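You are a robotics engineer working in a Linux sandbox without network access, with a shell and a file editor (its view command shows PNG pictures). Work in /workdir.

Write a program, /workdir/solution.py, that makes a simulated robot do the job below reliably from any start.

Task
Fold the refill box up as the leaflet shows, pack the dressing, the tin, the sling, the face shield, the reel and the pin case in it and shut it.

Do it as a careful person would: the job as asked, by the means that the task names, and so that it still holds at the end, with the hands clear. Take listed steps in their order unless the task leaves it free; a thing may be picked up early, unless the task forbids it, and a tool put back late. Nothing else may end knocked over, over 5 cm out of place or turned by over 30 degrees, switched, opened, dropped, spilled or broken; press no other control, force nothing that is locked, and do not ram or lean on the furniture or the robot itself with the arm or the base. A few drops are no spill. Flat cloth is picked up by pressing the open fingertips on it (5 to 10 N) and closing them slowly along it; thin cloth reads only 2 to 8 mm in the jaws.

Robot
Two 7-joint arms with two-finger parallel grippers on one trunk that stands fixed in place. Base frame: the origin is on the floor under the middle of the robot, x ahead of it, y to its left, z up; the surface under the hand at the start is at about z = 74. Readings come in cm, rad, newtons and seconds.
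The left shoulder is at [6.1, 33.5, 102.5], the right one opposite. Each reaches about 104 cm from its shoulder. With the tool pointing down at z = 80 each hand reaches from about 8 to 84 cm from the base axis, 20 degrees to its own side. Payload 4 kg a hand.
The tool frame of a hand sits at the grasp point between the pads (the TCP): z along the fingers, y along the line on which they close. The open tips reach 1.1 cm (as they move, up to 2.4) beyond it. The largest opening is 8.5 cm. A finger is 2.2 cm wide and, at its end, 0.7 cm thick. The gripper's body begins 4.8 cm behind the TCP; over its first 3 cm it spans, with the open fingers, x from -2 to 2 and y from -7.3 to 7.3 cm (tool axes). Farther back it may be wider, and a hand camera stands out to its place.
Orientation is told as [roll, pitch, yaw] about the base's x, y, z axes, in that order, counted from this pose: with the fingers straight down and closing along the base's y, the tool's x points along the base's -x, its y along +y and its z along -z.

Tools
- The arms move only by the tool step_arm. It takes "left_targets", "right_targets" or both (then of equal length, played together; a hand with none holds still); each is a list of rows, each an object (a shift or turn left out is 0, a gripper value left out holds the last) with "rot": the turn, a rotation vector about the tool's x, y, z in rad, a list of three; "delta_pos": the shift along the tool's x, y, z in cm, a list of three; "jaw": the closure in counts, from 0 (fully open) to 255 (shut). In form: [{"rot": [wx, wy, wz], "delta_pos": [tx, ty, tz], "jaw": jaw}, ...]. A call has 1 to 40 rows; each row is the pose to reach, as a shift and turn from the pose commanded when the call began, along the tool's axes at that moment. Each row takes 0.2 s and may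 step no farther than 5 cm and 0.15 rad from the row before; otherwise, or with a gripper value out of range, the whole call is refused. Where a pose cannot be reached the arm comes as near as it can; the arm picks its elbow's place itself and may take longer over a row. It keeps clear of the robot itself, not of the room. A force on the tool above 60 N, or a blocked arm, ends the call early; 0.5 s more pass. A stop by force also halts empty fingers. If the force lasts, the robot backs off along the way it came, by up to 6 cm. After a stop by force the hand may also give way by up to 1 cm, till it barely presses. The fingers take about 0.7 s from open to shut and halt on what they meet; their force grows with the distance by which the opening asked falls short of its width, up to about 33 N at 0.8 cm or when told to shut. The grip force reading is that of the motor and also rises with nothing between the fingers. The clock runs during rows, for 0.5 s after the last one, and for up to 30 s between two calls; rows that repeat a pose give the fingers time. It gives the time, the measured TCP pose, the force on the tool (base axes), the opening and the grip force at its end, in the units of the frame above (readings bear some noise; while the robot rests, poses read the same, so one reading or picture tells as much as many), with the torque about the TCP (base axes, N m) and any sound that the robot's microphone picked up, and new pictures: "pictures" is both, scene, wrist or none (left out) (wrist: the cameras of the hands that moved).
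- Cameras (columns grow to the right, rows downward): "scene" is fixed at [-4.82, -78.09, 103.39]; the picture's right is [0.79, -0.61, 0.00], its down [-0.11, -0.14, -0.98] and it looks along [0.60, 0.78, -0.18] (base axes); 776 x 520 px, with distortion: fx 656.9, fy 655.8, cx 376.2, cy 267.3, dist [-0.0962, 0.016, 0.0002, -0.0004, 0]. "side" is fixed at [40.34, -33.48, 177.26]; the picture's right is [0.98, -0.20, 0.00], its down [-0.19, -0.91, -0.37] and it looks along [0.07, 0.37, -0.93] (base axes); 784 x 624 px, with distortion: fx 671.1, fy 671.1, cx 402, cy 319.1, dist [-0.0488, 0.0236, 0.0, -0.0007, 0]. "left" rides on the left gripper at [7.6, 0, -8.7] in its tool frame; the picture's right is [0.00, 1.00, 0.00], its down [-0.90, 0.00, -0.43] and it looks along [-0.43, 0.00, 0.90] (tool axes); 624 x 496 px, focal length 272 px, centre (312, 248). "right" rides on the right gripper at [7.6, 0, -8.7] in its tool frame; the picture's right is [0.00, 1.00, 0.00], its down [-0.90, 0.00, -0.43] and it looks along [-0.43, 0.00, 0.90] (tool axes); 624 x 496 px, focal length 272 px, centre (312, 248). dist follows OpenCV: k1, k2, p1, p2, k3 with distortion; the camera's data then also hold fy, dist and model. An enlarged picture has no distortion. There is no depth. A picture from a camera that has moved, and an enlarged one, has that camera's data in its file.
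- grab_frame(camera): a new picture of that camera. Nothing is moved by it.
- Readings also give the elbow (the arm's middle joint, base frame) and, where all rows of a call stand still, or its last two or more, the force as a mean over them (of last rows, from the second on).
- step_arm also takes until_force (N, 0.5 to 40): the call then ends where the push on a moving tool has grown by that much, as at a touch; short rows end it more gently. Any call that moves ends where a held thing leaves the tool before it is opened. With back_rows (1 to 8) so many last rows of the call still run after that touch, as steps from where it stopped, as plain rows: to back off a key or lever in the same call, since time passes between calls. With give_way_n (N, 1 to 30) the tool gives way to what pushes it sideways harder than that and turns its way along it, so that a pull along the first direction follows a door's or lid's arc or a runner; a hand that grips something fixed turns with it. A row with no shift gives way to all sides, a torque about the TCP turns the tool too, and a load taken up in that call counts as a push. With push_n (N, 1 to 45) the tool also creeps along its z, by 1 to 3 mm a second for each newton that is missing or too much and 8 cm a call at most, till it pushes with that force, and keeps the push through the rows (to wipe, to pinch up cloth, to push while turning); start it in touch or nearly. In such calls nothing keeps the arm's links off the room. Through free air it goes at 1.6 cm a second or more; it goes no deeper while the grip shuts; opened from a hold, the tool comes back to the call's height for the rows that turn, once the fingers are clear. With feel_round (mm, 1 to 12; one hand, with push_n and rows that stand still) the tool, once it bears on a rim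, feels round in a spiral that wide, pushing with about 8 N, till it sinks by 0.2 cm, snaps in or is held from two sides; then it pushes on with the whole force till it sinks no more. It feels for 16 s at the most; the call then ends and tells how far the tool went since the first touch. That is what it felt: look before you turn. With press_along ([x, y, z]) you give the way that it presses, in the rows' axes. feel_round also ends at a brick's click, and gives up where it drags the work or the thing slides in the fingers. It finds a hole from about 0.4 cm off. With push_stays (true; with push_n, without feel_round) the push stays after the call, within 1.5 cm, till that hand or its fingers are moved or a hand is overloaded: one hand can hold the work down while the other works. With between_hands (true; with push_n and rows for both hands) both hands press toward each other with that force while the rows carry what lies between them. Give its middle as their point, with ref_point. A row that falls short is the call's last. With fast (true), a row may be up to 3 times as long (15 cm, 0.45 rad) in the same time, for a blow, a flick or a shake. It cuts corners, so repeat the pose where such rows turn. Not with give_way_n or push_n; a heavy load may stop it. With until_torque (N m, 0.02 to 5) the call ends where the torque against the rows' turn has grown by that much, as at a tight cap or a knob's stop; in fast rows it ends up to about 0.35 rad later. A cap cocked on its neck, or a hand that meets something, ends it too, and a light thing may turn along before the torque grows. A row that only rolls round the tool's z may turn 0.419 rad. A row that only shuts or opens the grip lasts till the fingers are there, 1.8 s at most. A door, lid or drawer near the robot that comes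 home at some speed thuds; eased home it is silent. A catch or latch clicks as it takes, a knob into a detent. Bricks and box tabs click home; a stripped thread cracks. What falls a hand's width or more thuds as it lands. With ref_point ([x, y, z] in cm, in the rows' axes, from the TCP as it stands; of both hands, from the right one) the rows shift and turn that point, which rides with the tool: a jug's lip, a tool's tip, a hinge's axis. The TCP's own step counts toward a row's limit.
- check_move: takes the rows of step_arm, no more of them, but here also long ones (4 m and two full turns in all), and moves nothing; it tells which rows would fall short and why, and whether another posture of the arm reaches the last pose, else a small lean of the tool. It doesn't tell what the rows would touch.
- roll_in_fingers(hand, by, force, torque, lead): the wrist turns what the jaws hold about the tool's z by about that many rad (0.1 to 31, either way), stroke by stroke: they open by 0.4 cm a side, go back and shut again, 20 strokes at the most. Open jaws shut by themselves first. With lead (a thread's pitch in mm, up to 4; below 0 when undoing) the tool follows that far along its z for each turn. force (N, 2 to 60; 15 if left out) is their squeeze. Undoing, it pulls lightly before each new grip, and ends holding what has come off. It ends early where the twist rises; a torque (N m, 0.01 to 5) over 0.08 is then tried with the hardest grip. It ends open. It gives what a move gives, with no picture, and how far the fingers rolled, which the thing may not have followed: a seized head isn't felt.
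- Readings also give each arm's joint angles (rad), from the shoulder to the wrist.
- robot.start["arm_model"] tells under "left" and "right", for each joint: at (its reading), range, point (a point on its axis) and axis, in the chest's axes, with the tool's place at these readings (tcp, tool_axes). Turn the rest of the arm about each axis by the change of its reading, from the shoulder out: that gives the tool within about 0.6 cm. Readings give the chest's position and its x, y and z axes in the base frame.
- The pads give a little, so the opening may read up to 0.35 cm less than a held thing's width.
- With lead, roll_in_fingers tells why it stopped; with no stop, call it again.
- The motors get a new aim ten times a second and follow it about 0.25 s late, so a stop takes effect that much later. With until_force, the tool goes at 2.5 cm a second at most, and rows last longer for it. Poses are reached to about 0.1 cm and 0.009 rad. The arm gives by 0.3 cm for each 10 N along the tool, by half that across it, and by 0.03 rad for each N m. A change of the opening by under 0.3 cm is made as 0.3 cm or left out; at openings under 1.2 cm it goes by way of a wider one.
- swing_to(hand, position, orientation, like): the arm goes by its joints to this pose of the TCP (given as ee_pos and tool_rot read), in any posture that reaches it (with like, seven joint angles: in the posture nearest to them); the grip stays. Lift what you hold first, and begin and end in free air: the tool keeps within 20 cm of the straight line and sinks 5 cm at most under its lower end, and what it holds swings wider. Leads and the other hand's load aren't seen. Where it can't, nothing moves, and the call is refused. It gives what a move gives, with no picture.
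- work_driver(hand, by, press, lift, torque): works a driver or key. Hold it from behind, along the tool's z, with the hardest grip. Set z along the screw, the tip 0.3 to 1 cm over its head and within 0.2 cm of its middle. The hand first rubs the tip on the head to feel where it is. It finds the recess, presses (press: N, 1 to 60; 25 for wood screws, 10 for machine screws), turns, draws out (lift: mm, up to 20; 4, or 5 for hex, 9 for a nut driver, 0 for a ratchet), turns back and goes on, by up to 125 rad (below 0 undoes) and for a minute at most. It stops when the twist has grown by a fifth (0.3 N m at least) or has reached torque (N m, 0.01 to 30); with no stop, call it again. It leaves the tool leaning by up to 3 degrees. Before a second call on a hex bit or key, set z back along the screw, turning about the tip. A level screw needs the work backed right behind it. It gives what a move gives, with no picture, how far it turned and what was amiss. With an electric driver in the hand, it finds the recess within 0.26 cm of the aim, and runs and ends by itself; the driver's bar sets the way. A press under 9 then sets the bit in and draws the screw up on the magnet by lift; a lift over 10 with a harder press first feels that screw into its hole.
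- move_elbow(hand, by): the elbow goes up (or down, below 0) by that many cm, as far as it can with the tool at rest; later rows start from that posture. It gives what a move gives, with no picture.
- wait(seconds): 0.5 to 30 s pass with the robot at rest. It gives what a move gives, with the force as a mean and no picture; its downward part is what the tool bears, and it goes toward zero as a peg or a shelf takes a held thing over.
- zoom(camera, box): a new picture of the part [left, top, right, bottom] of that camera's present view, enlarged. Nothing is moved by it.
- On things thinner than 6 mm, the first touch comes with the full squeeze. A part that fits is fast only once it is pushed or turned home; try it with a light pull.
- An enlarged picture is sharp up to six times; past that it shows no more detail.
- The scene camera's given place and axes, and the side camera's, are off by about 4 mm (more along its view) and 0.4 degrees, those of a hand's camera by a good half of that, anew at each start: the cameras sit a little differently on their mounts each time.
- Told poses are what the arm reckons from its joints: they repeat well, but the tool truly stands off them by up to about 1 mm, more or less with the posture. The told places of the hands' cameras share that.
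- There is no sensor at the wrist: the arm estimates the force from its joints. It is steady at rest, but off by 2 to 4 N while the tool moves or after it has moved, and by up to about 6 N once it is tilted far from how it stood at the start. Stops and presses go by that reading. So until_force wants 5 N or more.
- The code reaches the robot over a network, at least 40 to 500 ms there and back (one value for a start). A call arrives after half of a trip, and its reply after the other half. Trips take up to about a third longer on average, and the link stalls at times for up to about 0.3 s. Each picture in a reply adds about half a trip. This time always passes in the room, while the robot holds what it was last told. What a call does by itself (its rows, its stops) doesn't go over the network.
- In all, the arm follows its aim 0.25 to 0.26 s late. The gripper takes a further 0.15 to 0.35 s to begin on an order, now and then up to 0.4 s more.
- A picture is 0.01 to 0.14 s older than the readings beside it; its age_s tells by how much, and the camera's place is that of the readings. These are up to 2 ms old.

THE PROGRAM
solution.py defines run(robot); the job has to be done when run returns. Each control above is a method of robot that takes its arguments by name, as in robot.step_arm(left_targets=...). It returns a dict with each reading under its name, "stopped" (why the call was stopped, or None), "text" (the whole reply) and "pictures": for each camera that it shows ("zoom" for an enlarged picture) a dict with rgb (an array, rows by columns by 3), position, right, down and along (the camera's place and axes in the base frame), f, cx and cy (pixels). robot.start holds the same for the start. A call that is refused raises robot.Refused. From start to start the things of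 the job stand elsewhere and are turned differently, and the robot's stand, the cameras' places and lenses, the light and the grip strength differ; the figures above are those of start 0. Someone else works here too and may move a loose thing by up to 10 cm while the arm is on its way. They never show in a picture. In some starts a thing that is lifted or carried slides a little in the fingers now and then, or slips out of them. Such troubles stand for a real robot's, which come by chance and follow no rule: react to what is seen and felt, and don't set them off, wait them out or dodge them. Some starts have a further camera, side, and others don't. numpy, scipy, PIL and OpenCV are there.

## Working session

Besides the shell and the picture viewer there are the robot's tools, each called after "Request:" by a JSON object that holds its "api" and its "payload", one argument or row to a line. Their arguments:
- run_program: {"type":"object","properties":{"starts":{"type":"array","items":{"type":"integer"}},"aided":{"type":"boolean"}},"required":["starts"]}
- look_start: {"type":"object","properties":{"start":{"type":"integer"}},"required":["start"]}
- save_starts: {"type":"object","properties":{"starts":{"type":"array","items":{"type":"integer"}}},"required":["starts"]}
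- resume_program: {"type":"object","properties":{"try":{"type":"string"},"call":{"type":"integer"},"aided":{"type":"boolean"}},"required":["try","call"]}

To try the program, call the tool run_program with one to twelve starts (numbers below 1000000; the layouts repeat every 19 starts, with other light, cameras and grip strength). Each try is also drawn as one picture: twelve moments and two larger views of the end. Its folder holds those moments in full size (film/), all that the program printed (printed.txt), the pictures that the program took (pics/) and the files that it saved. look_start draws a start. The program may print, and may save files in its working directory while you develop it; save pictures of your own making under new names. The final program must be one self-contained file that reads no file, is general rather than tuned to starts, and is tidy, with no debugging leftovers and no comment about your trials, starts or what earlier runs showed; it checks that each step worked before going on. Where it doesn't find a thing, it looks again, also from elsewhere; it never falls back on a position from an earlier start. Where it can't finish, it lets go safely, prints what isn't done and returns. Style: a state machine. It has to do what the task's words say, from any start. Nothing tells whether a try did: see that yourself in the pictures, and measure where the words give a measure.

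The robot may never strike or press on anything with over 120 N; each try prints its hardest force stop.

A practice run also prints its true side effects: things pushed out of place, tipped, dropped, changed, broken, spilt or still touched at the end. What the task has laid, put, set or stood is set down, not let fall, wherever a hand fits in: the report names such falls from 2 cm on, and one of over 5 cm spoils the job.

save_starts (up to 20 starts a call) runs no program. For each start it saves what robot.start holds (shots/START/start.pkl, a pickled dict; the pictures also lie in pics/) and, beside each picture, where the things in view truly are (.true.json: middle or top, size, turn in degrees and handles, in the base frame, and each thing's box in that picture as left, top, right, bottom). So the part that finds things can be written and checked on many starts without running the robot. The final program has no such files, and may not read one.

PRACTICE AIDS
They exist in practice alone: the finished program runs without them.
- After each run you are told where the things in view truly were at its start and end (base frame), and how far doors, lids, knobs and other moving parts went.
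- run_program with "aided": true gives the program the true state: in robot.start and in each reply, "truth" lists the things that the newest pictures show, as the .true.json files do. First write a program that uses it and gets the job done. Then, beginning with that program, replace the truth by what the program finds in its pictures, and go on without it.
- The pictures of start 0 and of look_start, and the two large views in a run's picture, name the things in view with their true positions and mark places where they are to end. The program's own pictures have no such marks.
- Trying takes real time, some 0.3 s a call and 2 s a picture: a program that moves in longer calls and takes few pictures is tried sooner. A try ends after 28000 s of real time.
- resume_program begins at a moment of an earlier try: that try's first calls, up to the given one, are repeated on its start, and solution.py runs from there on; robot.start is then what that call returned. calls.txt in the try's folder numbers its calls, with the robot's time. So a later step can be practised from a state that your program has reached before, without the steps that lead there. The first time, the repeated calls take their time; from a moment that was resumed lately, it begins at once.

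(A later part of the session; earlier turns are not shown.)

```bash
cd /workdir && cat dev/src/b_hand.py dev/src/c_box.py
```

```text
# ---------------------------------------------------------------- moving the hands

class Trouble(Exception):
    """A step did not come out as it should."""


class Hand:
    """One arm with its gripper. Keeps the commanded pose, from which rows are counted."""

    def __init__(self, robot, readings, side):
        self.robot, self.readings, self.side = robot, readings, side
        self.arm = Kinematics(readings, side)
        self.other = None
        self.pose = self.measured(OPEN)
        self.walls = [(EY, 66)]     # planes to keep off: (normal, offset)
        self.bearing = None         # the pose and the force reading with which a lasting push began
        self.heard = ''

    def measured(self, width=None):
        R = Rotation.from_euler('xyz', self.readings[self.side + '_tool_rot']).as_matrix() @ TOOL_DOWN
        return Pose(np.array(self.readings[self.side + '_ee_pos']), R, self.pose.width if width is None else width)

    @property
    def joints(self):
        return np.array(self.readings[self.side + '_joint angles'])

    @property
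    def opening(self):
        return self.readings[self.side + '_grip_width']

    @property
    def force(self):
        return np.array(self.readings[self.side + '_wrist_force'])

    def alike(self, pose):
        return pose if pose.R[:, 1] @ self.pose.R[:, 1] > 0 else pose.flipped()

    def row(self, pose):
        return {'delta_pos': (self.pose.R.T @ (pose.p - self.pose.p)).tolist(),
                'rot': rotvec(self.pose.R.T @ pose.R).tolist(),
                'jaw': jaw_counts(pose.width)}

    def follow(self, poses, step=4.9, angle=0.148, carrying=False, **options):
        """Pass through the poses, each with its fingers the way round that lies nearest."""
        while True:
            path = [self.pose]
            for pose in poses:
                pose = pose if pose.R[:, 1] @ path[-1].R[:, 1] > 0 else pose.flipped()
                path += between(path[-1], pose, step, angle)
            part, poses = path[1:41], path[41:]
            reply = self.robot.step_arm(**{self.side + '_targets': [self.row(q) for q in part]}, **options)
            self.readings.update(reply)
            self.heard += ' '.join(re.findall(r'heard: (.*)', reply['text']))
            self.pose, stopped = part[-1], reply['stopped']
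            here = self.measured()
            slack = 1.5 + 0.15 * np.linalg.norm(self.force)
            astray = max(np.linalg.norm(here.p - self.pose.p), 15 * np.linalg.norm(rotvec(here.R.T @ self.pose.R))) > slack
            if stopped and 'left the tool' in stopped and not carrying:
                row = re.search(r'row (\d+)', stopped)
                self.pose, poses = here, part[int(row[1]) - 1 if row else -1:] + poses
            elif stopped or 'push_n' in options:
                self.pose = here if astray or 'until_force' not in options else Pose(here.p, self.pose.R, here.width)
                if stopped and 'until_force' not in options:
                    raise Trouble(f'the {self.side} hand was stopped: {stopped}')
                return reply
            elif astray:
                self.pose = here
                raise Trouble(f'the {self.side} hand fell short')
            if not poses:
                return reply

    def shift(self, by, **options):
        return self.follow([self.pose.shifted(by)], **options)

    def feel(self, by, force=5):
        """Shift until something is touched; tells whether it was."""
        return bool(self.shift(by, until_force=force)['stopped'])

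    def bear(self, force):
        """Press straight down on what the fingers touch, and keep pressing."""
        self.bearing = self.pose, self.force
        way = -unit(self.arm.give(self.joints, UP, self.pose.tips())[0] * vec(0.38, 0.38, 1))
        self.follow([self.pose] * 6, push_n=float(-force * way[2]), push_stays=True,
                    press_along=(self.pose.R.T @ way).tolist())

    def release(self, up=3):
        """End a lasting push without sliding: the arm's give is taken back before the fingers rise."""
        if self.bearing:
            (rest, unloaded), self.bearing = self.bearing, None
            here = self.measured()
            give = self.arm.give(self.joints, self.force - unloaded + 5 * UP, rest.tips())[0]
            self.pose, relaxed = Pose(here.p - give, rest.R, here.width), Pose(here.p, rest.R, here.width)
            with contextlib.suppress(Trouble):
                self.follow([relaxed, relaxed.shifted(up * UP)])
            self.pose = self.measured()

    def straighten(self):
        """Swing the arm to its usual posture, with the elbow out, if it is far from it. The tool ends where it is."""
        if self.joints[1] > 0.1 and self.joints[2] < 0.2:
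            return
        orientation = Rotation.from_matrix(self.pose.R @ TOOL_DOWN).as_euler('xyz')
        for roll in (2.4, 0, -2.4):
            like = self.arm.solve(self.pose, np.r_[USUAL_POSTURE, roll])
            if like is not None and like[2] < 0:
                with contextlib.suppress(self.robot.Refused):
                    self.readings.update(self.robot.swing_to(hand=self.side, position=self.pose.p.tolist(),
                                                             orientation=orientation.tolist(), like=like.tolist()))
                    self.pose = self.measured()
                    return

    def balls(self):
        return self.arm.balls(self.measured(), self.joints)

    def room(self, poses):
        """Least distance from the other arm, and from the walls, along the poses; None where they are out of reach."""
        other, q, from_arm, from_walls = self.other.balls(), self.joints, np.inf, np.inf
        for pose in poses:
            q = self.arm.solve(pose, q)
            if q is None:
                return None
            centres, radii = self.arm.balls(pose, q)
            from_arm = min(from_arm, gap((centres, radii), other))
            from_walls = min(from_walls, *((offset - centres @ normal - radii).min() for normal, offset in self.walls))
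        return from_arm, from_walls

    def flight(self, goal, height, long_way, detour):
        """Poses that rise to the height, cross over while turning and come down at the goal."""
        a, level = self.pose, max(TABLE + height, min(self.pose.p[2], goal.p[2]))
        start, end = (vec(q.p[0], q.p[1], max(q.p[2], level)) for q in (a, goal))
        axis = np.cross(a.R[:, 2], goal.R[:, 2])
        tilt = axis / max(np.linalg.norm(axis), 1e-9) * np.arccos(np.clip(a.R[:, 2] @ goal.R[:, 2], -1, 1))
        roll = rotvec((turn(tilt) @ a.R).T @ goal.R)[2]
        roll -= 2 * np.pi * np.sign(roll) * long_way
        length = np.linalg.norm(end - start) + 2 * np.linalg.norm(detour)
        count = int(max(length / 4.8, np.hypot(roll, np.linalg.norm(tilt)) / 0.145)) + 1
        crossing = [Pose(start + (end - start) * t + detour * np.sin(np.pi * t),
                         turn(tilt * t) @ a.R @ turn(UP * roll * t), goal.width)
                    for t in np.arange(1, count + 1) / count]
        return [Pose(start, a.R, a.width)] + crossing + [goal]

    def travel(self, work, height=12, either_way=True, **options):
        """Go through free air to the first of these poses, turned so that all of them can be reached."""
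        aside = EY if self.side == 'left' else -EY
        best = None
        for detour in (0 * UP, 10 * aside, 20 * aside + 5 * UP):
            for poses in (work, [q.flipped() for q in work])[:1 + either_way]:
                for long_way in (False, True):
                    path = self.flight(poses[0], height, long_way, detour)
                    room = self.room(path[1:-1:2] + poses)
                    if room and room[0] > -0.5:
                        merit = 25 * min(room[0], 2.5) + 15 * min(room[1], 1) - len(path)
                        if best is None or merit > best[0]:
                            best = merit, room[0], path
            if best and best[1] > 1.5:
                break
        if best is None:
            raise Trouble(f'no free way for the {self.side} hand')
        return self.follow(best[2], **options)


def move_together(paths):
    """Move one or both hands through paths of equal length whose poses lie close enough for single rows."""
    robot = next(iter(paths)).robot
    for first in range(0, len(next(iter(paths.values()))), 40):
        parts = {hand: [hand.alike(pose) for pose in path[first:first + 40]] for hand, path in paths.items()}
        reply = robot.step_arm(**{hand.side + '_targets': [hand.row(q) for q in part] for hand, part in parts.items()})
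        for hand, part in parts.items():
            hand.readings.update(reply)
            hand.pose = hand.measured() if reply['stopped'] else part[-1]
        if reply['stopped']:
            raise Trouble(f'the hands were stopped: {reply["stopped"]}')


def jaw_counts(width):
    return int(round(np.clip(255 * (1 - width / OPEN), 0, 255)))



# ---------------------------------------------------------------- the box and its contents
# Box frame: origin under the middle of the floor, y toward the lid; the near side is that of negative x.

CARD = 0.3
SIDE_HINGE, EAR_HINGE, WALL_HINGE, WALL = 10.66, 7.33, 7.66, 4.9
WING_HINGE, LID, FLAP = 10.2, 14.29, 4.1
FLAP_HINGE = WALL_HINGE + WALL + LID
ENDS = {'near': -1, 'far': 1, 'front': -1, 'back': 1}


def strip(inner, outer):
    """Outline of a panel across the middle of the blank, from (half width, y) at both its ends."""
    return [inner, outer, (-outer[0], outer[1]), (-inner[0], inner[1])]


def panel_table():
    """For each panel: the one it hangs on, the way out from its hinge, and its flat outline, which begins on the hinge."""
    panels = {'floor': (None, EY, strip((10.66, -7.66), (10.66, 7.66))),
              'front wall': ('floor', -EY, strip((10.8, -7.66), (10.8, -12.56))),
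              'wall top': ('front wall', -EY, strip((10.4, -12.56), (10.4, -13.22))),
              'inner wall': ('wall top', -EY, strip((10.4, -13.22), (10.15, -18.05))),
              'back wall': ('floor', EY, strip((10.8, 7.66), (10.8, 12.56))),
              'lid': ('back wall', EY, strip((10.2, 12.56), (10.2, 26.85))),
              'flap': ('lid', EY, strip((9.5, 26.85), (8.5, 30.95)))}
    side = [(10.66, -7.33), (15.65, -7.33), (15.65, 7.33), (10.66, 7.33)]
    ear = [(10.9, 7.33), (15.45, 7.33), (15.45, 11.2), (14.5, 13.1), (10.9, 13.1)]
    wing = [(10.2, 13.3), (11.5, 13.9), (12.5, 15), (13.5, 16.7), (14.3, 18.2), (14.3, 24.5), (10.2, 26.2)]
    for name in ('near', 'far'):
        sx = ENDS[name]
        panels[f'{name} side'] = ('floor', sx * EX, vec(sx, 1) * side)
        panels[f'{name} wing'] = ('lid', sx * EX, vec(sx, 1) * wing)
        for end in ('front', 'back'):
            panels[f'{name} {end} ear'] = (f'{name} side', ENDS[end] * EY, vec(sx, ENDS[end]) * ear)
    return {name: (parent, out, np.array([(x, y, z) for z in (0, CARD) for x, y in outline]))
            for name, (parent, out, outline) in panels.items()}


PANELS = panel_table()


def folded(angles):
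    """Corners of all panels in the box frame, with the hinges at these angles."""
    motions, corners = {None: (np.eye(3), np.zeros(3))}, []
    for name, (parent, out, outline) in PANELS.items():
        R, t = motions[parent]
        if angles.get(name):
            hinge, bend = outline[0] + UP * CARD / 2, turn(np.cross(out, UP) * np.radians(angles[name]))
            R, t = R @ bend, t + R @ (hinge - bend @ hinge)
        motions[name] = R, t
        corners.append(outline @ R.T + t)
    return corners


def footprint(angles):
    """Points along the edges of all panels."""
    return np.vstack([np.linspace(c[:len(c) // 2], np.roll(c[:len(c) // 2], 1, 0), 5).reshape(-1, 3) for c in folded(angles)])
```

```bash
cd /workdir && cat dev/src/d_eyes.py
```

```text
# ---------------------------------------------------------------- seeing

CARD_TINT = 0.04     # how much redder the card is than the table, as log(red / green)


def blurred(image, sigma):
    return cv2.GaussianBlur(image, (0, 0), sigma)


def grown(mask, radius):
    disc = cv2.getStructuringElement(cv2.MORPH_ELLIPSE, (2 * abs(radius) + 1,) * 2)
    return (cv2.dilate if radius > 0 else cv2.erode)(mask.astype(np.uint8), disc) > 0


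def climb(score, values, steps, halvings):
    """Raise the score by trying a step up and down in each value, with ever smaller steps."""
    values, steps = np.array(values, float), np.array(steps, float)
    best = score(values)
    for _ in range(halvings + 1):
        for _ in range(12):
            before = best
            for move in np.vstack([np.diag(steps), -np.diag(steps)]):
                while (tried := score(values + move)) > best:
                    best, values = tried, values + move
            if best == before:
                break
        steps /= 2
    return values, best


class View:
    """A picture from a hand camera, with the camera's place."""

    def __init__(self, picture, error=np.zeros(4)):
        self.rgb = picture['rgb']
        self.f, self.centre = picture['f'], vec(picture['cx'], picture['cy']) - 0.5
        self.told = picture['position'], np.column_stack([picture['right'], picture['down'], picture['along']])
        self.place(error)

    def place(self, error):
        position, axes = self.told
        self.position, self.axes = position + axes @ error[:3], axes @ yawed(error[3])

    def project(self, points):
        local = (points - self.position) @ self.axes
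        return self.centre + self.f * local[..., :2] / np.maximum(local[..., 2:], 1)

    def back_project(self, pixels, height):
        rays = np.concatenate([(pixels - self.centre) / self.f, np.ones_like(pixels[..., :1])], -1) @ self.axes.T
        return self.position + rays * (TABLE + height - self.position[2]) / np.minimum(rays[..., 2:], -0.05)

    def sample(self, image, points):
        pixels = self.project(points)
        return ndimage.map_coordinates(image, [pixels[..., 1], pixels[..., 0]], order=1)

    def cover(self, solids, scale=1):
        """Mask of what convex solids, given by their corners, cover in the picture."""
        mask = np.zeros(np.multiply(self.rgb.shape[:2], scale), np.uint8)
        for corners in solids:
            pixels = (np.clip(self.project(corners), -3000, 3000) + 0.5) * scale - 0.5
            cv2.fillConvexPoly(mask, cv2.convexHull(np.round(pixels * 16).astype(np.int32)), 1, shift=4)
        return mask

    def read_colours(self, balls):
        """Tell card (1) from table and coloured things (-1), and from what the arms hide (0)."""
        levels = np.log(blurred(self.rgb.astype(np.float32), 1.2) + 1)
        light, red, blue = levels.mean(2), levels[..., 0] - levels[..., 1], levels[..., 2] - levels[..., 1]
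        self.light = light - np.percentile(light[:len(light) // 2], 70)
        self.pixels = np.dstack(np.meshgrid(*map(np.arange, light.shape[::-1]))).astype(float)
        rays = self.back_project(self.pixels[::4, ::4], 0) - self.position
        offsets = balls[0] - self.position
        nearest = np.maximum(rays @ offsets.T, 0) / np.linalg.norm(rays, axis=2, keepdims=True)
        hidden = ((offsets ** 2).sum(1) - nearest ** 2 < (balls[1] + 0.8) ** 2).any(2)
        self.hidden = cv2.resize(hidden.astype(np.float32), light.shape[::-1]) > 0
        plain = (self.light > -0.6) & ~self.hidden
        bins = np.arange(-0.4, 0.4, 0.002)
        counts = ndimage.gaussian_filter1d(np.histogram(blurred(red, 2)[plain], bins)[0] * 1.0, 2) ** 0.4
        apart = round(CARD_TINT / 0.002)
        table = bins[np.argmax(counts[:-apart] * counts[apart:] - 0.5 * counts[apart // 2:-apart // 2] ** 2)] + 0.001
        self.red = red - table
        self.blue = blue - np.median(blue[plain & (np.abs(self.red) < 0.015)])
        self.coloured = grown(grown(np.hypot(self.red, self.blue) > 0.16, -3), 3) & (self.light > -1.6)
        self.card = np.clip(2.5 * (self.red / CARD_TINT - 0.5), -1, 1)
        self.card[self.coloured] = -1
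        self.card[self.hidden | grown(grown((self.light < -0.85) & ~self.coloured, -3), 5)] = 0
        return self

    def plain_behind(self, pose):
        """Whether only light things without colour lie behind the open pads."""
        around = [(x, s * y, z) for s in (-1, 1) for x, y, z in ((1.5, 4.6, 1.8), (1.5, 3.7, 1.6), (0, 3.6, 1.1), (-1.3, 3.7, 1.1),
                                                                (-1.5, 3.7, 0), (-1.5, 3.8, -1.2))]
        points = pose.p + np.array(around) @ pose.R.T
        return not self.sample(np.float32(self.coloured | (self.light < -0.7)), points).any()


def camera_error(picture, pose):
    """How the camera sits off its told place (shift along its axes, roll), seen from the outline of the open pads."""
    edges, half = [], OPEN / 2
    for s in (-1, 1):
        for a, b, out in (((0.87, half + 0.15, 0), (0.87, half + 0.55, 0), UP),
                          ((0.6, half, 0), (-0.85, half, 0), -EY),
                          ((-1.06, half, -0.4), (-1.06, half, -3), -EY)):
            line = np.linspace(a, b, 12) + UP * tip_reach(OPEN)
            edges.append(np.array([line + out * 0.05, line - out * 0.05]) * vec(1, s, 1))
    points, error = pose.p + np.concatenate(edges, 1) @ pose.R.T, np.zeros(4)
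    for sigma in (4, 2, 1):
        grey = blurred(picture['rgb'].mean(2), sigma)
        level = grey.mean()

        def misfit(e):
            outside, inside = View(picture, e).sample(grey, points)
            return 0.004 * (e @ e) - np.mean(outside - inside) * sigma / level

        simplex = error + np.vstack([np.zeros(4), 0.1 * np.eye(4)])
        error = optimize.minimize(misfit, error, method='Nelder-Mead', options={'initial_simplex': simplex, 'xatol': 2e-3}).x
    return error


def fit_box(views, frame, angles, free=()):
    """The frame, and the angles of the free panels, with which the box's silhouette fits the views best."""
    evidence = [cv2.resize(view.card, None, fx=2, fy=2) for view in views]
    start = np.array([frame.x, frame.y, frame.yaw] + [angles[name] for name in free])
    spread = np.array([1, 1, 3] + [25] * len(free))
    fold = functools.lru_cache(64)(lambda values: folded({**angles, **dict(zip(free, values))}))

    def score(values):
        place = Frame(*values[:3])
        solids = [place.to_base(corners) for corners in fold(tuple(values[3:]))]
        total = 0
        for view, card in zip(views, evidence):
            mask = view.cover(solids, 2)
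            total += cv2.mean(card, mask)[0] * cv2.countNonZero(mask)
        return total / 4 - 12 * np.sqrt(0.01 + ((values - start) / spread) ** 2).sum()

    values = start
    for index in range(3, len(start)):
        values = max((np.r_[values[:index], a, values[index + 1:]] for a in [*range(0, 120, 15), start[index]]), key=score)
    values = climb(score, values, [0.4, 0.4, 1] + [8] * len(free), 4)[0]
    return Frame(*values[:3]), {**angles, **dict(zip(free, values[3:]))}


def agreement(views, frame, angles):
    """Share of the silhouette's rim that looks as it should, and how many pixels of it are in sight."""
    solids, right, seen = [frame.to_base(corners) for corners in folded(angles)], 0, 0
    for view in views:
        mask, skip = view.cover(solids), round(90 / max(view.position[2] - TABLE, 15))
        for sign in (1, -1):
            ring = grown(mask, -sign * skip) ^ grown(mask, -sign * (skip + 3))
            right += np.sum(sign * view.card[ring] > 0)
            seen += np.count_nonzero(view.card[ring])
    return right / max(seen, 1), seen / 6


def top_map(views, name, step):
    """A quantity of the views laid out on the table, as an array over x and y, with the places of its cells."""
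    x, y = np.meshgrid(np.arange(5, 105, step), np.arange(-50, 80, step), indexing='ij')
    points = np.dstack([x, y, np.full_like(x, TABLE + CARD)])
    total, count = 0, 0
    for view in views:
        valid = view.sample((view.card != 0).astype(np.float32), points) > 0.9
        total = total + view.sample(getattr(view, name).astype(np.float32), points) * valid
        count = count + valid
    return (total / np.maximum(count, 1)).astype(np.float32), points


def search_box(views, angles, yaws):
    """A rough frame of the box, wherever it lies in the views."""
    step, half = 0.7, 52
    card, points = top_map(views, 'card', step)
    corners, best = folded(angles), (-np.inf,)
    for yaw in yaws:
        mask = np.zeros((2 * half + 1,) * 2, np.uint8)
        for panel in corners:
            cells = (panel @ yawed(yaw).T)[:, 1::-1] / step + half
            cv2.fillConvexPoly(mask, cv2.convexHull(np.round(cells).astype(np.int32)), 1)
        scores = cv2.filter2D(card, -1, np.float32(2 * mask) - grown(mask, 4) - 0.6 * grown(mask, -4).astype(np.float32),
                              borderType=cv2.BORDER_CONSTANT)
        at = np.unravel_index(scores.argmax(), scores.shape)
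        best = max(best, (scores[at], *points[at][:2], yaw))
    return Frame(*best[1:])


class Table:
    """The room on the table: its near edge, the leaflet's foot, and how far each place is from leaflet and tray."""
    STEP = 0.5

    def __init__(self, views, solids):
        card, points = top_map(views, 'card', self.STEP)
        self.corner, x, y = points[0, 0, :2], points[..., 0], points[..., 1]
        box = np.zeros(card.shape, np.uint8)
        for corners in solids:
            cells = (corners[:, :2] - self.corner)[:, ::-1] / self.STEP
            cv2.fillConvexPoly(box, cv2.convexHull(np.round(cells).astype(np.int32)), 1)
        box = grown(box, 3)
        band = (y[0] > -10) & (y[0] < 45)
        bare = ((card < -0.4) | box)[:, band].mean(1)
        rise = np.median(np.abs(np.gradient(top_map(views, 'light', self.STEP)[0][:, band], axis=0)), axis=1)
        self.edge = x[:, 0][((bare < 0.7) | (rise > 0.06)) & (x[:, 0] < 45)].max(initial=15)
        leaflet = grown(grown((card > 0) & ~box & (x > self.edge + 40) & (y > -30) & (y < 60), -4), 4)
        self.leaflet = x[leaflet].min(initial=self.edge + 60)
        coloured = (top_map(views, 'coloured', self.STEP)[0] > 0.4) & (x > self.edge) & (y > -45)
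        tray = grown(grown(grown(coloured, 3), -5), 2)
        self.tray = y[tray].max(initial=-15)
        self.distances = ndimage.distance_transform_edt(~(leaflet | tray)) * self.STEP

    def distance(self, points):
        cells = np.moveaxis((points[..., :2] - self.corner) / self.STEP, -1, 0)
        return ndimage.map_coordinates(self.distances, cells, order=1, mode='nearest')

    def spot(self, outline, least_x, least_y):
        """The free place for this outline, with the lid to the left, that lies nearest to the right arm."""
        frames = [Frame(x, y, 0) for x in np.arange(least_x, self.leaflet - 20.5) for y in np.arange(least_y, 40)]
        return min(frames, key=lambda f: f.y + 0.9 * f.x + 20 * max(0, 2 - self.distance(f.to_base(outline)).min()))

    def route(self, outline, start, goal):
        """Frames a short step apart that lead the outline from start to goal, past leaflet and tray."""
        middle = (outline.min(0) + outline.max(0)) / 2
        a, b = (vec(*f.to_base(middle)[:2], wrap(f.yaw)) for f in (start, goal))

        def frames(via):
            legs = [np.linspace(p, q, int(np.linalg.norm((q - p) * vec(1, 1, 0.3)) / 1.5) + 2)[1:] for p, q in ((a, via), (via, b))]
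            return [Frame(*(place[:2] - (yawed(place[2]) @ middle)[:2]), place[2]) for place in np.vstack(legs)]

        def cost(route):
            room = self.distance(np.array([f.to_base(outline) for f in route])).min(1)
            overhang = self.edge + 12 - np.array([f.x for f in route])
            return len(route) + 6 * np.maximum(3 - room, 0) @ np.maximum(3 - room, 0) + np.maximum(overhang, 0).sum()

        vias = [vec((a[0] + b[0]) / 2 + dx, (a[1] + b[1]) / 2 + dy, a[2] + (b[2] - a[2]) * share)
                for dx in range(-12, 13, 3) for dy in range(-3, 13, 3) for share in (0.1, 0.5, 0.9)]
        return [start] + min(map(frames, vias), key=cost)
```

```bash
cd /workdir && cat dev/src/e_job.py
```

```text
# ---------------------------------------------------------------- the job

HOLDS = {            # the point of the box that is pressed, the way the wrist leans, the lean, the opening, the force
    'floor by right': ((-2, -2.3, CARD), (-0.6, -0.8), 30, 6, 34),
    'floor by left': ((3.4, 5.4, CARD), (0.4, 1), 30, 5, 34),
    'near floor by right': ((-7, -1.3, CARD), (-1, -0.3), 20, 5, 34),
    'lid by right': ((0, 14.1, CARD), (0, -1), 34, 5, 34),
    'front wall by right': ((0, -7.3, 5.3), (0, -1), 50, 4, 15)}
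ERECT = {'front wall': 90, 'wall top': 85, 'inner wall': 95, 'near side': 89, 'far side': 89}


class Job:
    """The state machine: each state does one step, checks it and names the next state."""

    def __init__(self, robot):
        self.robot = robot
        readings = dict(robot.start)
        self.left, self.right = Hand(robot, readings, 'left'), Hand(robot, readings, 'right')
        self.left.other, self.right.other = self.right, self.left
        self.camera_errors = {'left': [], 'right': []}
        self.angles = dict.fromkeys(PANELS, 0)
        self.box = self.table = self.held = None

    # ------------------------------------------------------------ looking

    def picture(self, hand):
        time.sleep(0.2)
        picture = self.robot.grab_frame(camera=hand.side)['pictures'][hand.side]
        errors = self.camera_errors[hand.side]
        view = View(picture, np.median(errors or [np.zeros(4)], axis=0)).read_colours(hand.other.balls())
        if len(errors) < 7 and hand.opening > OPEN - 0.1:
            error = camera_error(picture, hand.measured())
            view.place(error)
            if view.plain_behind(hand.measured()):
                errors.append(error)
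            view.place(np.median(errors or [np.zeros(4)], axis=0))
        return view

    def look(self, hand, *free):
        """Bring the box's frame, and the angles of the named panels, up to date from where the hand is."""
        self.locate([self.picture(hand)], free)
        if self.held and np.linalg.norm(self.box.to_base(self.held[2]) - self.held[1].measured().tips()) > 3:
            raise Trouble('the box is not under the holding hand')

    def locate(self, views, free=()):
        for yaws in (None, range(-30, 31, 3), range(-180, 180, 5)):
            if self.box or yaws and len(yaws) > 30:
                rough = search_box(views, self.angles, np.add(yaws, self.box.yaw if self.box else 0)) if yaws else self.box
                frame, angles = fit_box(views, rough, self.angles, free)
                share, rim = agreement(views, frame, angles)
                if share > 0.88 and rim > 200:
                    self.box, self.angles = frame, angles
                    return
        raise Trouble('the box is not to be seen as it should be')

    def expect(self, hand, name, low, high=120):
        """Look whether a panel has stayed folded by an angle in this range."""
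        self.look(hand, name)
        if not low <= self.angles[name] <= high:
            raise Trouble(f'the {name} stands at {self.angles[name]:.0f} degrees')

    # ------------------------------------------------------------ holding and sliding

    def park(self, hand):
        s = 1 if hand is self.left else -1
        place = vec(44, min(self.box.y + s * 26, 52) if self.box else s * 32, TABLE + 23)
        hand.travel([Pose(place, TOOL_DOWN, OPEN)], height=18)
        hand.straighten()

    def let_go(self):
        if self.held:
            self.held[1].release()
            self.held = None

    def hold(self, name):
        """Have one hand press the box down on the table, unless it does so already."""
        if self.held and self.held[0] == name:
            return
        hand = self.left if name.endswith('left') else self.right
        self.let_go()
        self.park(hand.other)
        point, toward, lean, width, force = HOLDS[name]

        def above(height, width):
            pose, = self.box.place([edge_at(vec(*point) + height * UP, vec(*toward, 0), lean, width)])
            return pose if pose.R[2, 0] > 0 else pose.flipped()

        hand.travel([above(max(4, 11 - point[2]), OPEN), above(0, width)], either_way=False)
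        self.look(hand)
        hand.follow([above(1.2, width)])
        self.touch(hand, point[2])
        self.held = name, hand, vec(*point)
        hand.bear(force)

    def touch(self, hand, height):
        """Lower the hand until its lowest fingertip meets the box, which should be at this height."""
        touched = hand.feel(-3 * UP, 6)
        pose = hand.measured()
        lowest = pose.tips()[2] - 1.1 * abs(pose.R[2, 0]) - pose.width / 2 * abs(pose.R[2, 1])
        if not touched or abs(lowest - TABLE - height) > 0.7:
            raise Trouble(f'the {hand.side} hand does not find the box under it')

    def slide(self, goal, points):
        """Press fingertips on these points of the box, by hand, and slide it over the table to the goal."""
        def tracks():
            route = self.table.route(footprint(self.angles), self.box, goal)
            return {hand: np.array([f.to_base(vec(*point, CARD)) for f in route]) for hand, point in points.items()}

        self.let_go()
        poses = {}
        for hand, track in tracks().items():
            toward = (hand.arm.shoulder - track) * vec(1, 1, 0)
            lean = np.clip(2 * (np.linalg.norm(toward, axis=1).max() - 64), 6, 40)
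            pose = edge_at(track[0], toward.mean(0), lean, 0)
            hand.travel([pose.shifted(11 * UP).opened(OPEN)] + [pose.shifted(p - track[0]) for p in track[::3]])
            poses[hand] = hand.alike(pose).shifted(-track[0])
        self.locate([self.picture(hand) for hand in points])
        paths = tracks()
        for hand, track in paths.items():
            hand.follow([poses[hand].shifted(track[0] + 1.2 * UP)])
        for hand in paths:
            self.touch(hand, CARD)
        for hand, track in paths.items():
            lead = track[-1] + 0.7 * unit(track[-1] - track[-2])       # the arm trails by its give
            paths[hand] = [hand.pose.shifted(p - track[0] - 0.7 * UP) for p in (track[0], *track, lead, lead)]
        move_together(paths)
        move_together({hand: [hand.pose.shifted(z * UP).opened(OPEN * (z > 2)) for z in (1, 4, 7, 10, 12, 12)] for hand in paths})
        self.box = goal
        self.locate([self.picture(hand) for hand in points])

    # ------------------------------------------------------------ folding one panel

    def finger(self, hinge, out, x, z, width=OPEN):
        """The pose with the outer fingertip's inner edge x out from a hinge and z above the table."""
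        return self.box.place([finger_at(hinge + out * x + UP * z, leaning(out, 4), out, width)])[0]

    def lift(self, hand, hinge, out, length, preload, angle, then=(), clear=0.8):
        """Lift a flat panel by its edge: a fingertip on the table presses the edge toward the hinge and rises.

        Returns the finger's pose as a function of its place, corrected by what the touches told."""
        at = functools.partial(self.finger, hinge, out)
        hand.travel([at(length + clear, 12), at(length + clear, 1.2), *(at(*place) for place in then)])
        self.look(hand)
        hand.follow([at(length + clear, 7), at(length + clear, 1.2), at(length + 0.8, 1.2)])
        above, outward = hand.pose.p, self.box.axes @ out
        if not hand.feel(-2.2 * UP):
            raise Trouble('no table is felt beside the panel')
        floor = 1.22 + (hand.pose.p - above)[2]
        if abs(floor) > 0.6:
            raise Trouble('something lies in the way beside the panel')
        for more in (0, 3, 5):
            x = length - 0.085 * (preload + more)
            for _ in range(3):
                hand.follow([at(x, floor)] * 2)
                missing = preload + more - hand.force @ outward
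                if missing < 1.5:
                    break
                x -= min(0.7, 0.12 * missing)
            edge = 0.8 + (hand.measured().p - above) @ outward
            if missing > 5 or abs(edge) > 1:
                return lambda x, z, width=OPEN: at(x, z + floor, width)     # the edge stands off the table already
            hand.follow([at(x - length + length * cos(a), floor + length * sin(a) - a / 200)
                         for a in np.linspace(0, angle, int(angle / 11) + 2)[1:]])
            if angle > 60 or hand.force @ outward > 0.3 * preload:
                return lambda x, z, width=OPEN: at(x + edge, z + floor, width)
            hand.follow([at(length + 1, length), at(length + 1, floor + 0.1)])
        raise Trouble('the fingertip slips off the edge of the panel')

    def raise_panel(self, hand, hinge, out, length, preload, angle, then, width=OPEN, first=40):
        """Lift a panel, get behind it, push it up to an angle and go on through the places that follow."""
        at = self.lift(hand, hinge, out, length, preload, first, then[-1:])
        back = [at(length * cos(first) + 1, length * sin(first)), at(length + 0.5, 1.2), at(length + 0.4, 0.1)]
        up = [at(length * cos(a) - 0.7, max(0.1, length * sin(a) - 1), np.interp(a, [40, 85], [OPEN, width]))
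              for a in np.arange(15, angle + 1, 11)]
        hand.follow(back)
        hand.follow(up + [at(*place) for place in then])
        return at

    def crease(self, hand, name, hinge, out, length, preload, dwell):
        """Fold a panel right over, so that it springs back to stand about upright."""
        def arc(a, radius=min(length - 0.9, 4)):
            return radius * cos(a), radius * sin(a) + 0.25, 5

        over = [arc(a) for a in np.linspace(112, 176, 6)] + [arc(176)] * dwell
        at = self.raise_panel(hand, hinge, out, length, preload, 92, over, width=5)
        hand.follow([at(*arc(a)) for a in (140, 105, 70)] + [at(*arc(70, 7)), at(4, 14)])
        self.angles[name] = 90
        self.expect(hand, name, 68)

    def raise_side(self, hand, end, y):
        """Push a side upright; the finger stays against it."""
        out = ENDS[end] * EX
        return self.raise_panel(hand, out * SIDE_HINGE + y * EY, out, 5, 13, 70, [(0.4, 4)] + [(-0.3, 4)] * 3)

    # ------------------------------------------------------------ the states

    def survey(self):
        """Find the box, and the room that the table leaves for it."""
        self.park(self.right)
        views = []
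        for x, y, z in ((56, 20, 104), (34, 20, 108), (42, 36, 108), (46, 4, 108)):
            self.left.travel([Pose(vec(x, y, z), TOOL_DOWN, OPEN)], height=24, either_way=False)
            self.left.straighten()
            views.append(self.picture(self.left))
            with contextlib.suppress(Trouble):
                if len(views) > 1:
                    self.locate(views)
                    break
        else:
            raise Trouble('the box is not found')
        self.table = Table(views, [self.box.to_base(corners) for corners in folded(self.angles)])
        for hand in (self.left, self.right):
            hand.walls[1:] = [(vec(1, 0, -0.35), self.table.leaflet - 0.35 * TABLE)]
        return 'place'

    def place(self):
        """Slide the blank to where the hands can get at all its panels."""
        outline = np.vstack([footprint(self.angles), vec(0, -19.5, 0)])
        goal = self.table.spot(outline, max(47, self.table.edge + 19), 16)

        def strain(points):
            left, right = (np.array([f.to_base(vec(*point, 0)) for f in (self.box, goal)]) for point in points.values())
            reach = np.linalg.norm([left - self.left.arm.shoulder, right - self.right.arm.shoulder] * vec(1, 1, 0), axis=2)
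            return sum(np.maximum(excess, 0).sum() for excess in (
                reach - 64, 5 * (28 - reach), 5 * (self.table.edge + 3 - right[:, 0]), 2 * (right[:, 1] - left[:, 1] + 10)))

        for _ in range(5):
            if self.box.distance(goal) < 1.8:
                return 'crease_ears'
            self.slide(goal, min(({self.left: (-12 * s, 21), self.right: (13 * s, -10)} for s in (1, -1)), key=strain))
        raise Trouble('the blank does not follow the hands')

    def crease_ears(self):
        for side, end in (('far', 'front'), ('far', 'back'), ('near', 'back'), ('near', 'front')):
            name = f'{side} {end} ear'
            if self.angles[name] < 68:
                hand = self.right if name == 'near front ear' else self.left
                self.hold(f'floor by {hand.other.side}')
                hinge = vec(ENDS[side] * (13.8 if end == 'back' else 12.9), ENDS[end] * EAR_HINGE, 0)
                self.crease(hand, name, hinge, ENDS[end] * EY, 5.78, 8, 0)
        return 'crease_inner_wall'

    def crease_inner_wall(self):
        """Bend the inner wall over at the wall's top, so that it will roll into the box."""
        self.hold('floor by left')
        at = self.raise_panel(self.right, vec(0, -12.9, 0), -EY, 5.05, 12, 81, [(-0.7, 4, 4), (-1.9, 3.6, 4)], width=4, first=50)
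        for place in ((-2.9, 2.8), (-3.4, 1.8), (-3.6, 1), (-3.6, 0.4)):
            self.right.follow([at(*place, 4)] * 2)
        self.right.follow([at(-3.4, 2, 4), at(-1.4, 4, 4), at(1.6, 4.5, 4), at(2.1, 8), at(2, 13)])
        self.angles.update({'wall top': 75, 'inner wall': 25})
        self.look(self.right, 'wall top', 'inner wall')
        return 'raise_front_wall'

    def raise_front_wall(self):
        """Leave the front wall standing aslant, so that a finger can get under it."""
        self.hold('floor by left')
        at = self.lift(self.right, vec(-2.5, -WALL_HINGE, 0), -EY, 5.2, 12, 68)
        self.right.follow([at(6.5, 4), at(7, 9), at(5, 14)])
        self.angles['front wall'] = 35
        self.look(self.right, 'front wall')
        return 'raise_near_side'

    def raise_near_side(self):
        self.hold('floor by left')
        at = self.raise_side(self.right, 'near', -1)
        self.right.follow([at(4.6, 3.6), at(4.6, 9), at(4, 14)])
        self.angles['near side'] = 46
        self.expect(self.right, 'near side', 30)
        return 'erect'

    def erect(self):
        """Stand the sides and the front wall up, and roll the inner wall over their ears until its tabs click."""
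        left, right = self.left, self.right
        self.hold('near floor by right')
        self.raise_side(left, 'far', 2.5)
        astride, = self.box.place([finger_at(vec(11.3, 2.5, 3.6), vec(0.27, -0.25, -1), EX, 8)])
        left.follow([astride], step=0.7, angle=0.06)
        self.touch(left, CARD)
        left.bear(25)
        self.let_go()
        self.held = 'astride', left, self.box.to_local(left.measured().tips())
        self.angles['far side'] = 85

        def corner(x, y, z, way, lean, width):
            out = heading(-way)
            return self.box.place([finger_at(vec(x, y, z) - 1.1 * np.cross(UP, out), leaning(out, lean), out, width)])[0]

        right.travel([corner(-9, -13.3, 13, 60, 9, OPEN), corner(-11, -13.3, 1, 60, 9, OPEN), corner(-5, -7.5, 0.7, 90, 0, 0)])
        self.look(right, 'front wall')
        under = [corner(x, -13.3, z, 60, 9, OPEN) for x, z in ((-11, 1), (-10, 1), (-8.6, 1.8), (-7.2, 2.1), (-6.2, 2.1), (-6.2, 1.2))]
        up = [corner(-6.2, -7.36 - 5.3 * cos(a), 5 * sin(a) - 1.4, 60, np.interp(a, [30, 90], [9, 0]), OPEN) for a in np.linspace(32, 90, 7)]
        square = [corner(-6.2, -7.5, 3.7, 60, 25, OPEN), corner(-5, -7.5, 3.7, 90, 38, OPEN)]
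        roll = [corner(-5, -7.5, z, 90, lean, width)
                for z, lean, width in ((3.7, 40, 4.8), (3.2, 25, 4.2), (2.5, 15, 3.6), (1.4, 4, 3), (0.7, 0, 2.6), (0.7, 0, 0))]
        right.travel(under + up + square + roll)
        right.follow(under[1:], step=1)
        right.follow(up, step=1)
        right.follow(square, angle=0.1)
        right.heard = ''
        for pose in roll:
            right.follow(blend(right.pose, pose, 5) + [pose], carrying=True)
        for z, lean in itertools.islice(itertools.cycle(((1.5, 12), (0.8, 0))), 8):
            if right.opening < 1.15 and lean:
                break
            right.follow([corner(-5, -7.5, z, 90, lean, 0)] * 2, angle=0.05, carrying=True)
        right.follow([corner(-5, -8.6, 1.7, 90, 0, 3)] * 3)
        right.follow([right.pose.shifted(8 * UP), right.pose.shifted(14 * UP).opened(OPEN)])
        if 'click' not in right.heard:
            raise Trouble('the tabs have not clicked')
        self.let_go()
        left.follow([left.pose.shifted(vec(1, 0, 10)).opened(OPEN)])
        self.angles.update(ERECT)
        self.look(right, 'front wall', 'near side', 'far side')
        return None
```

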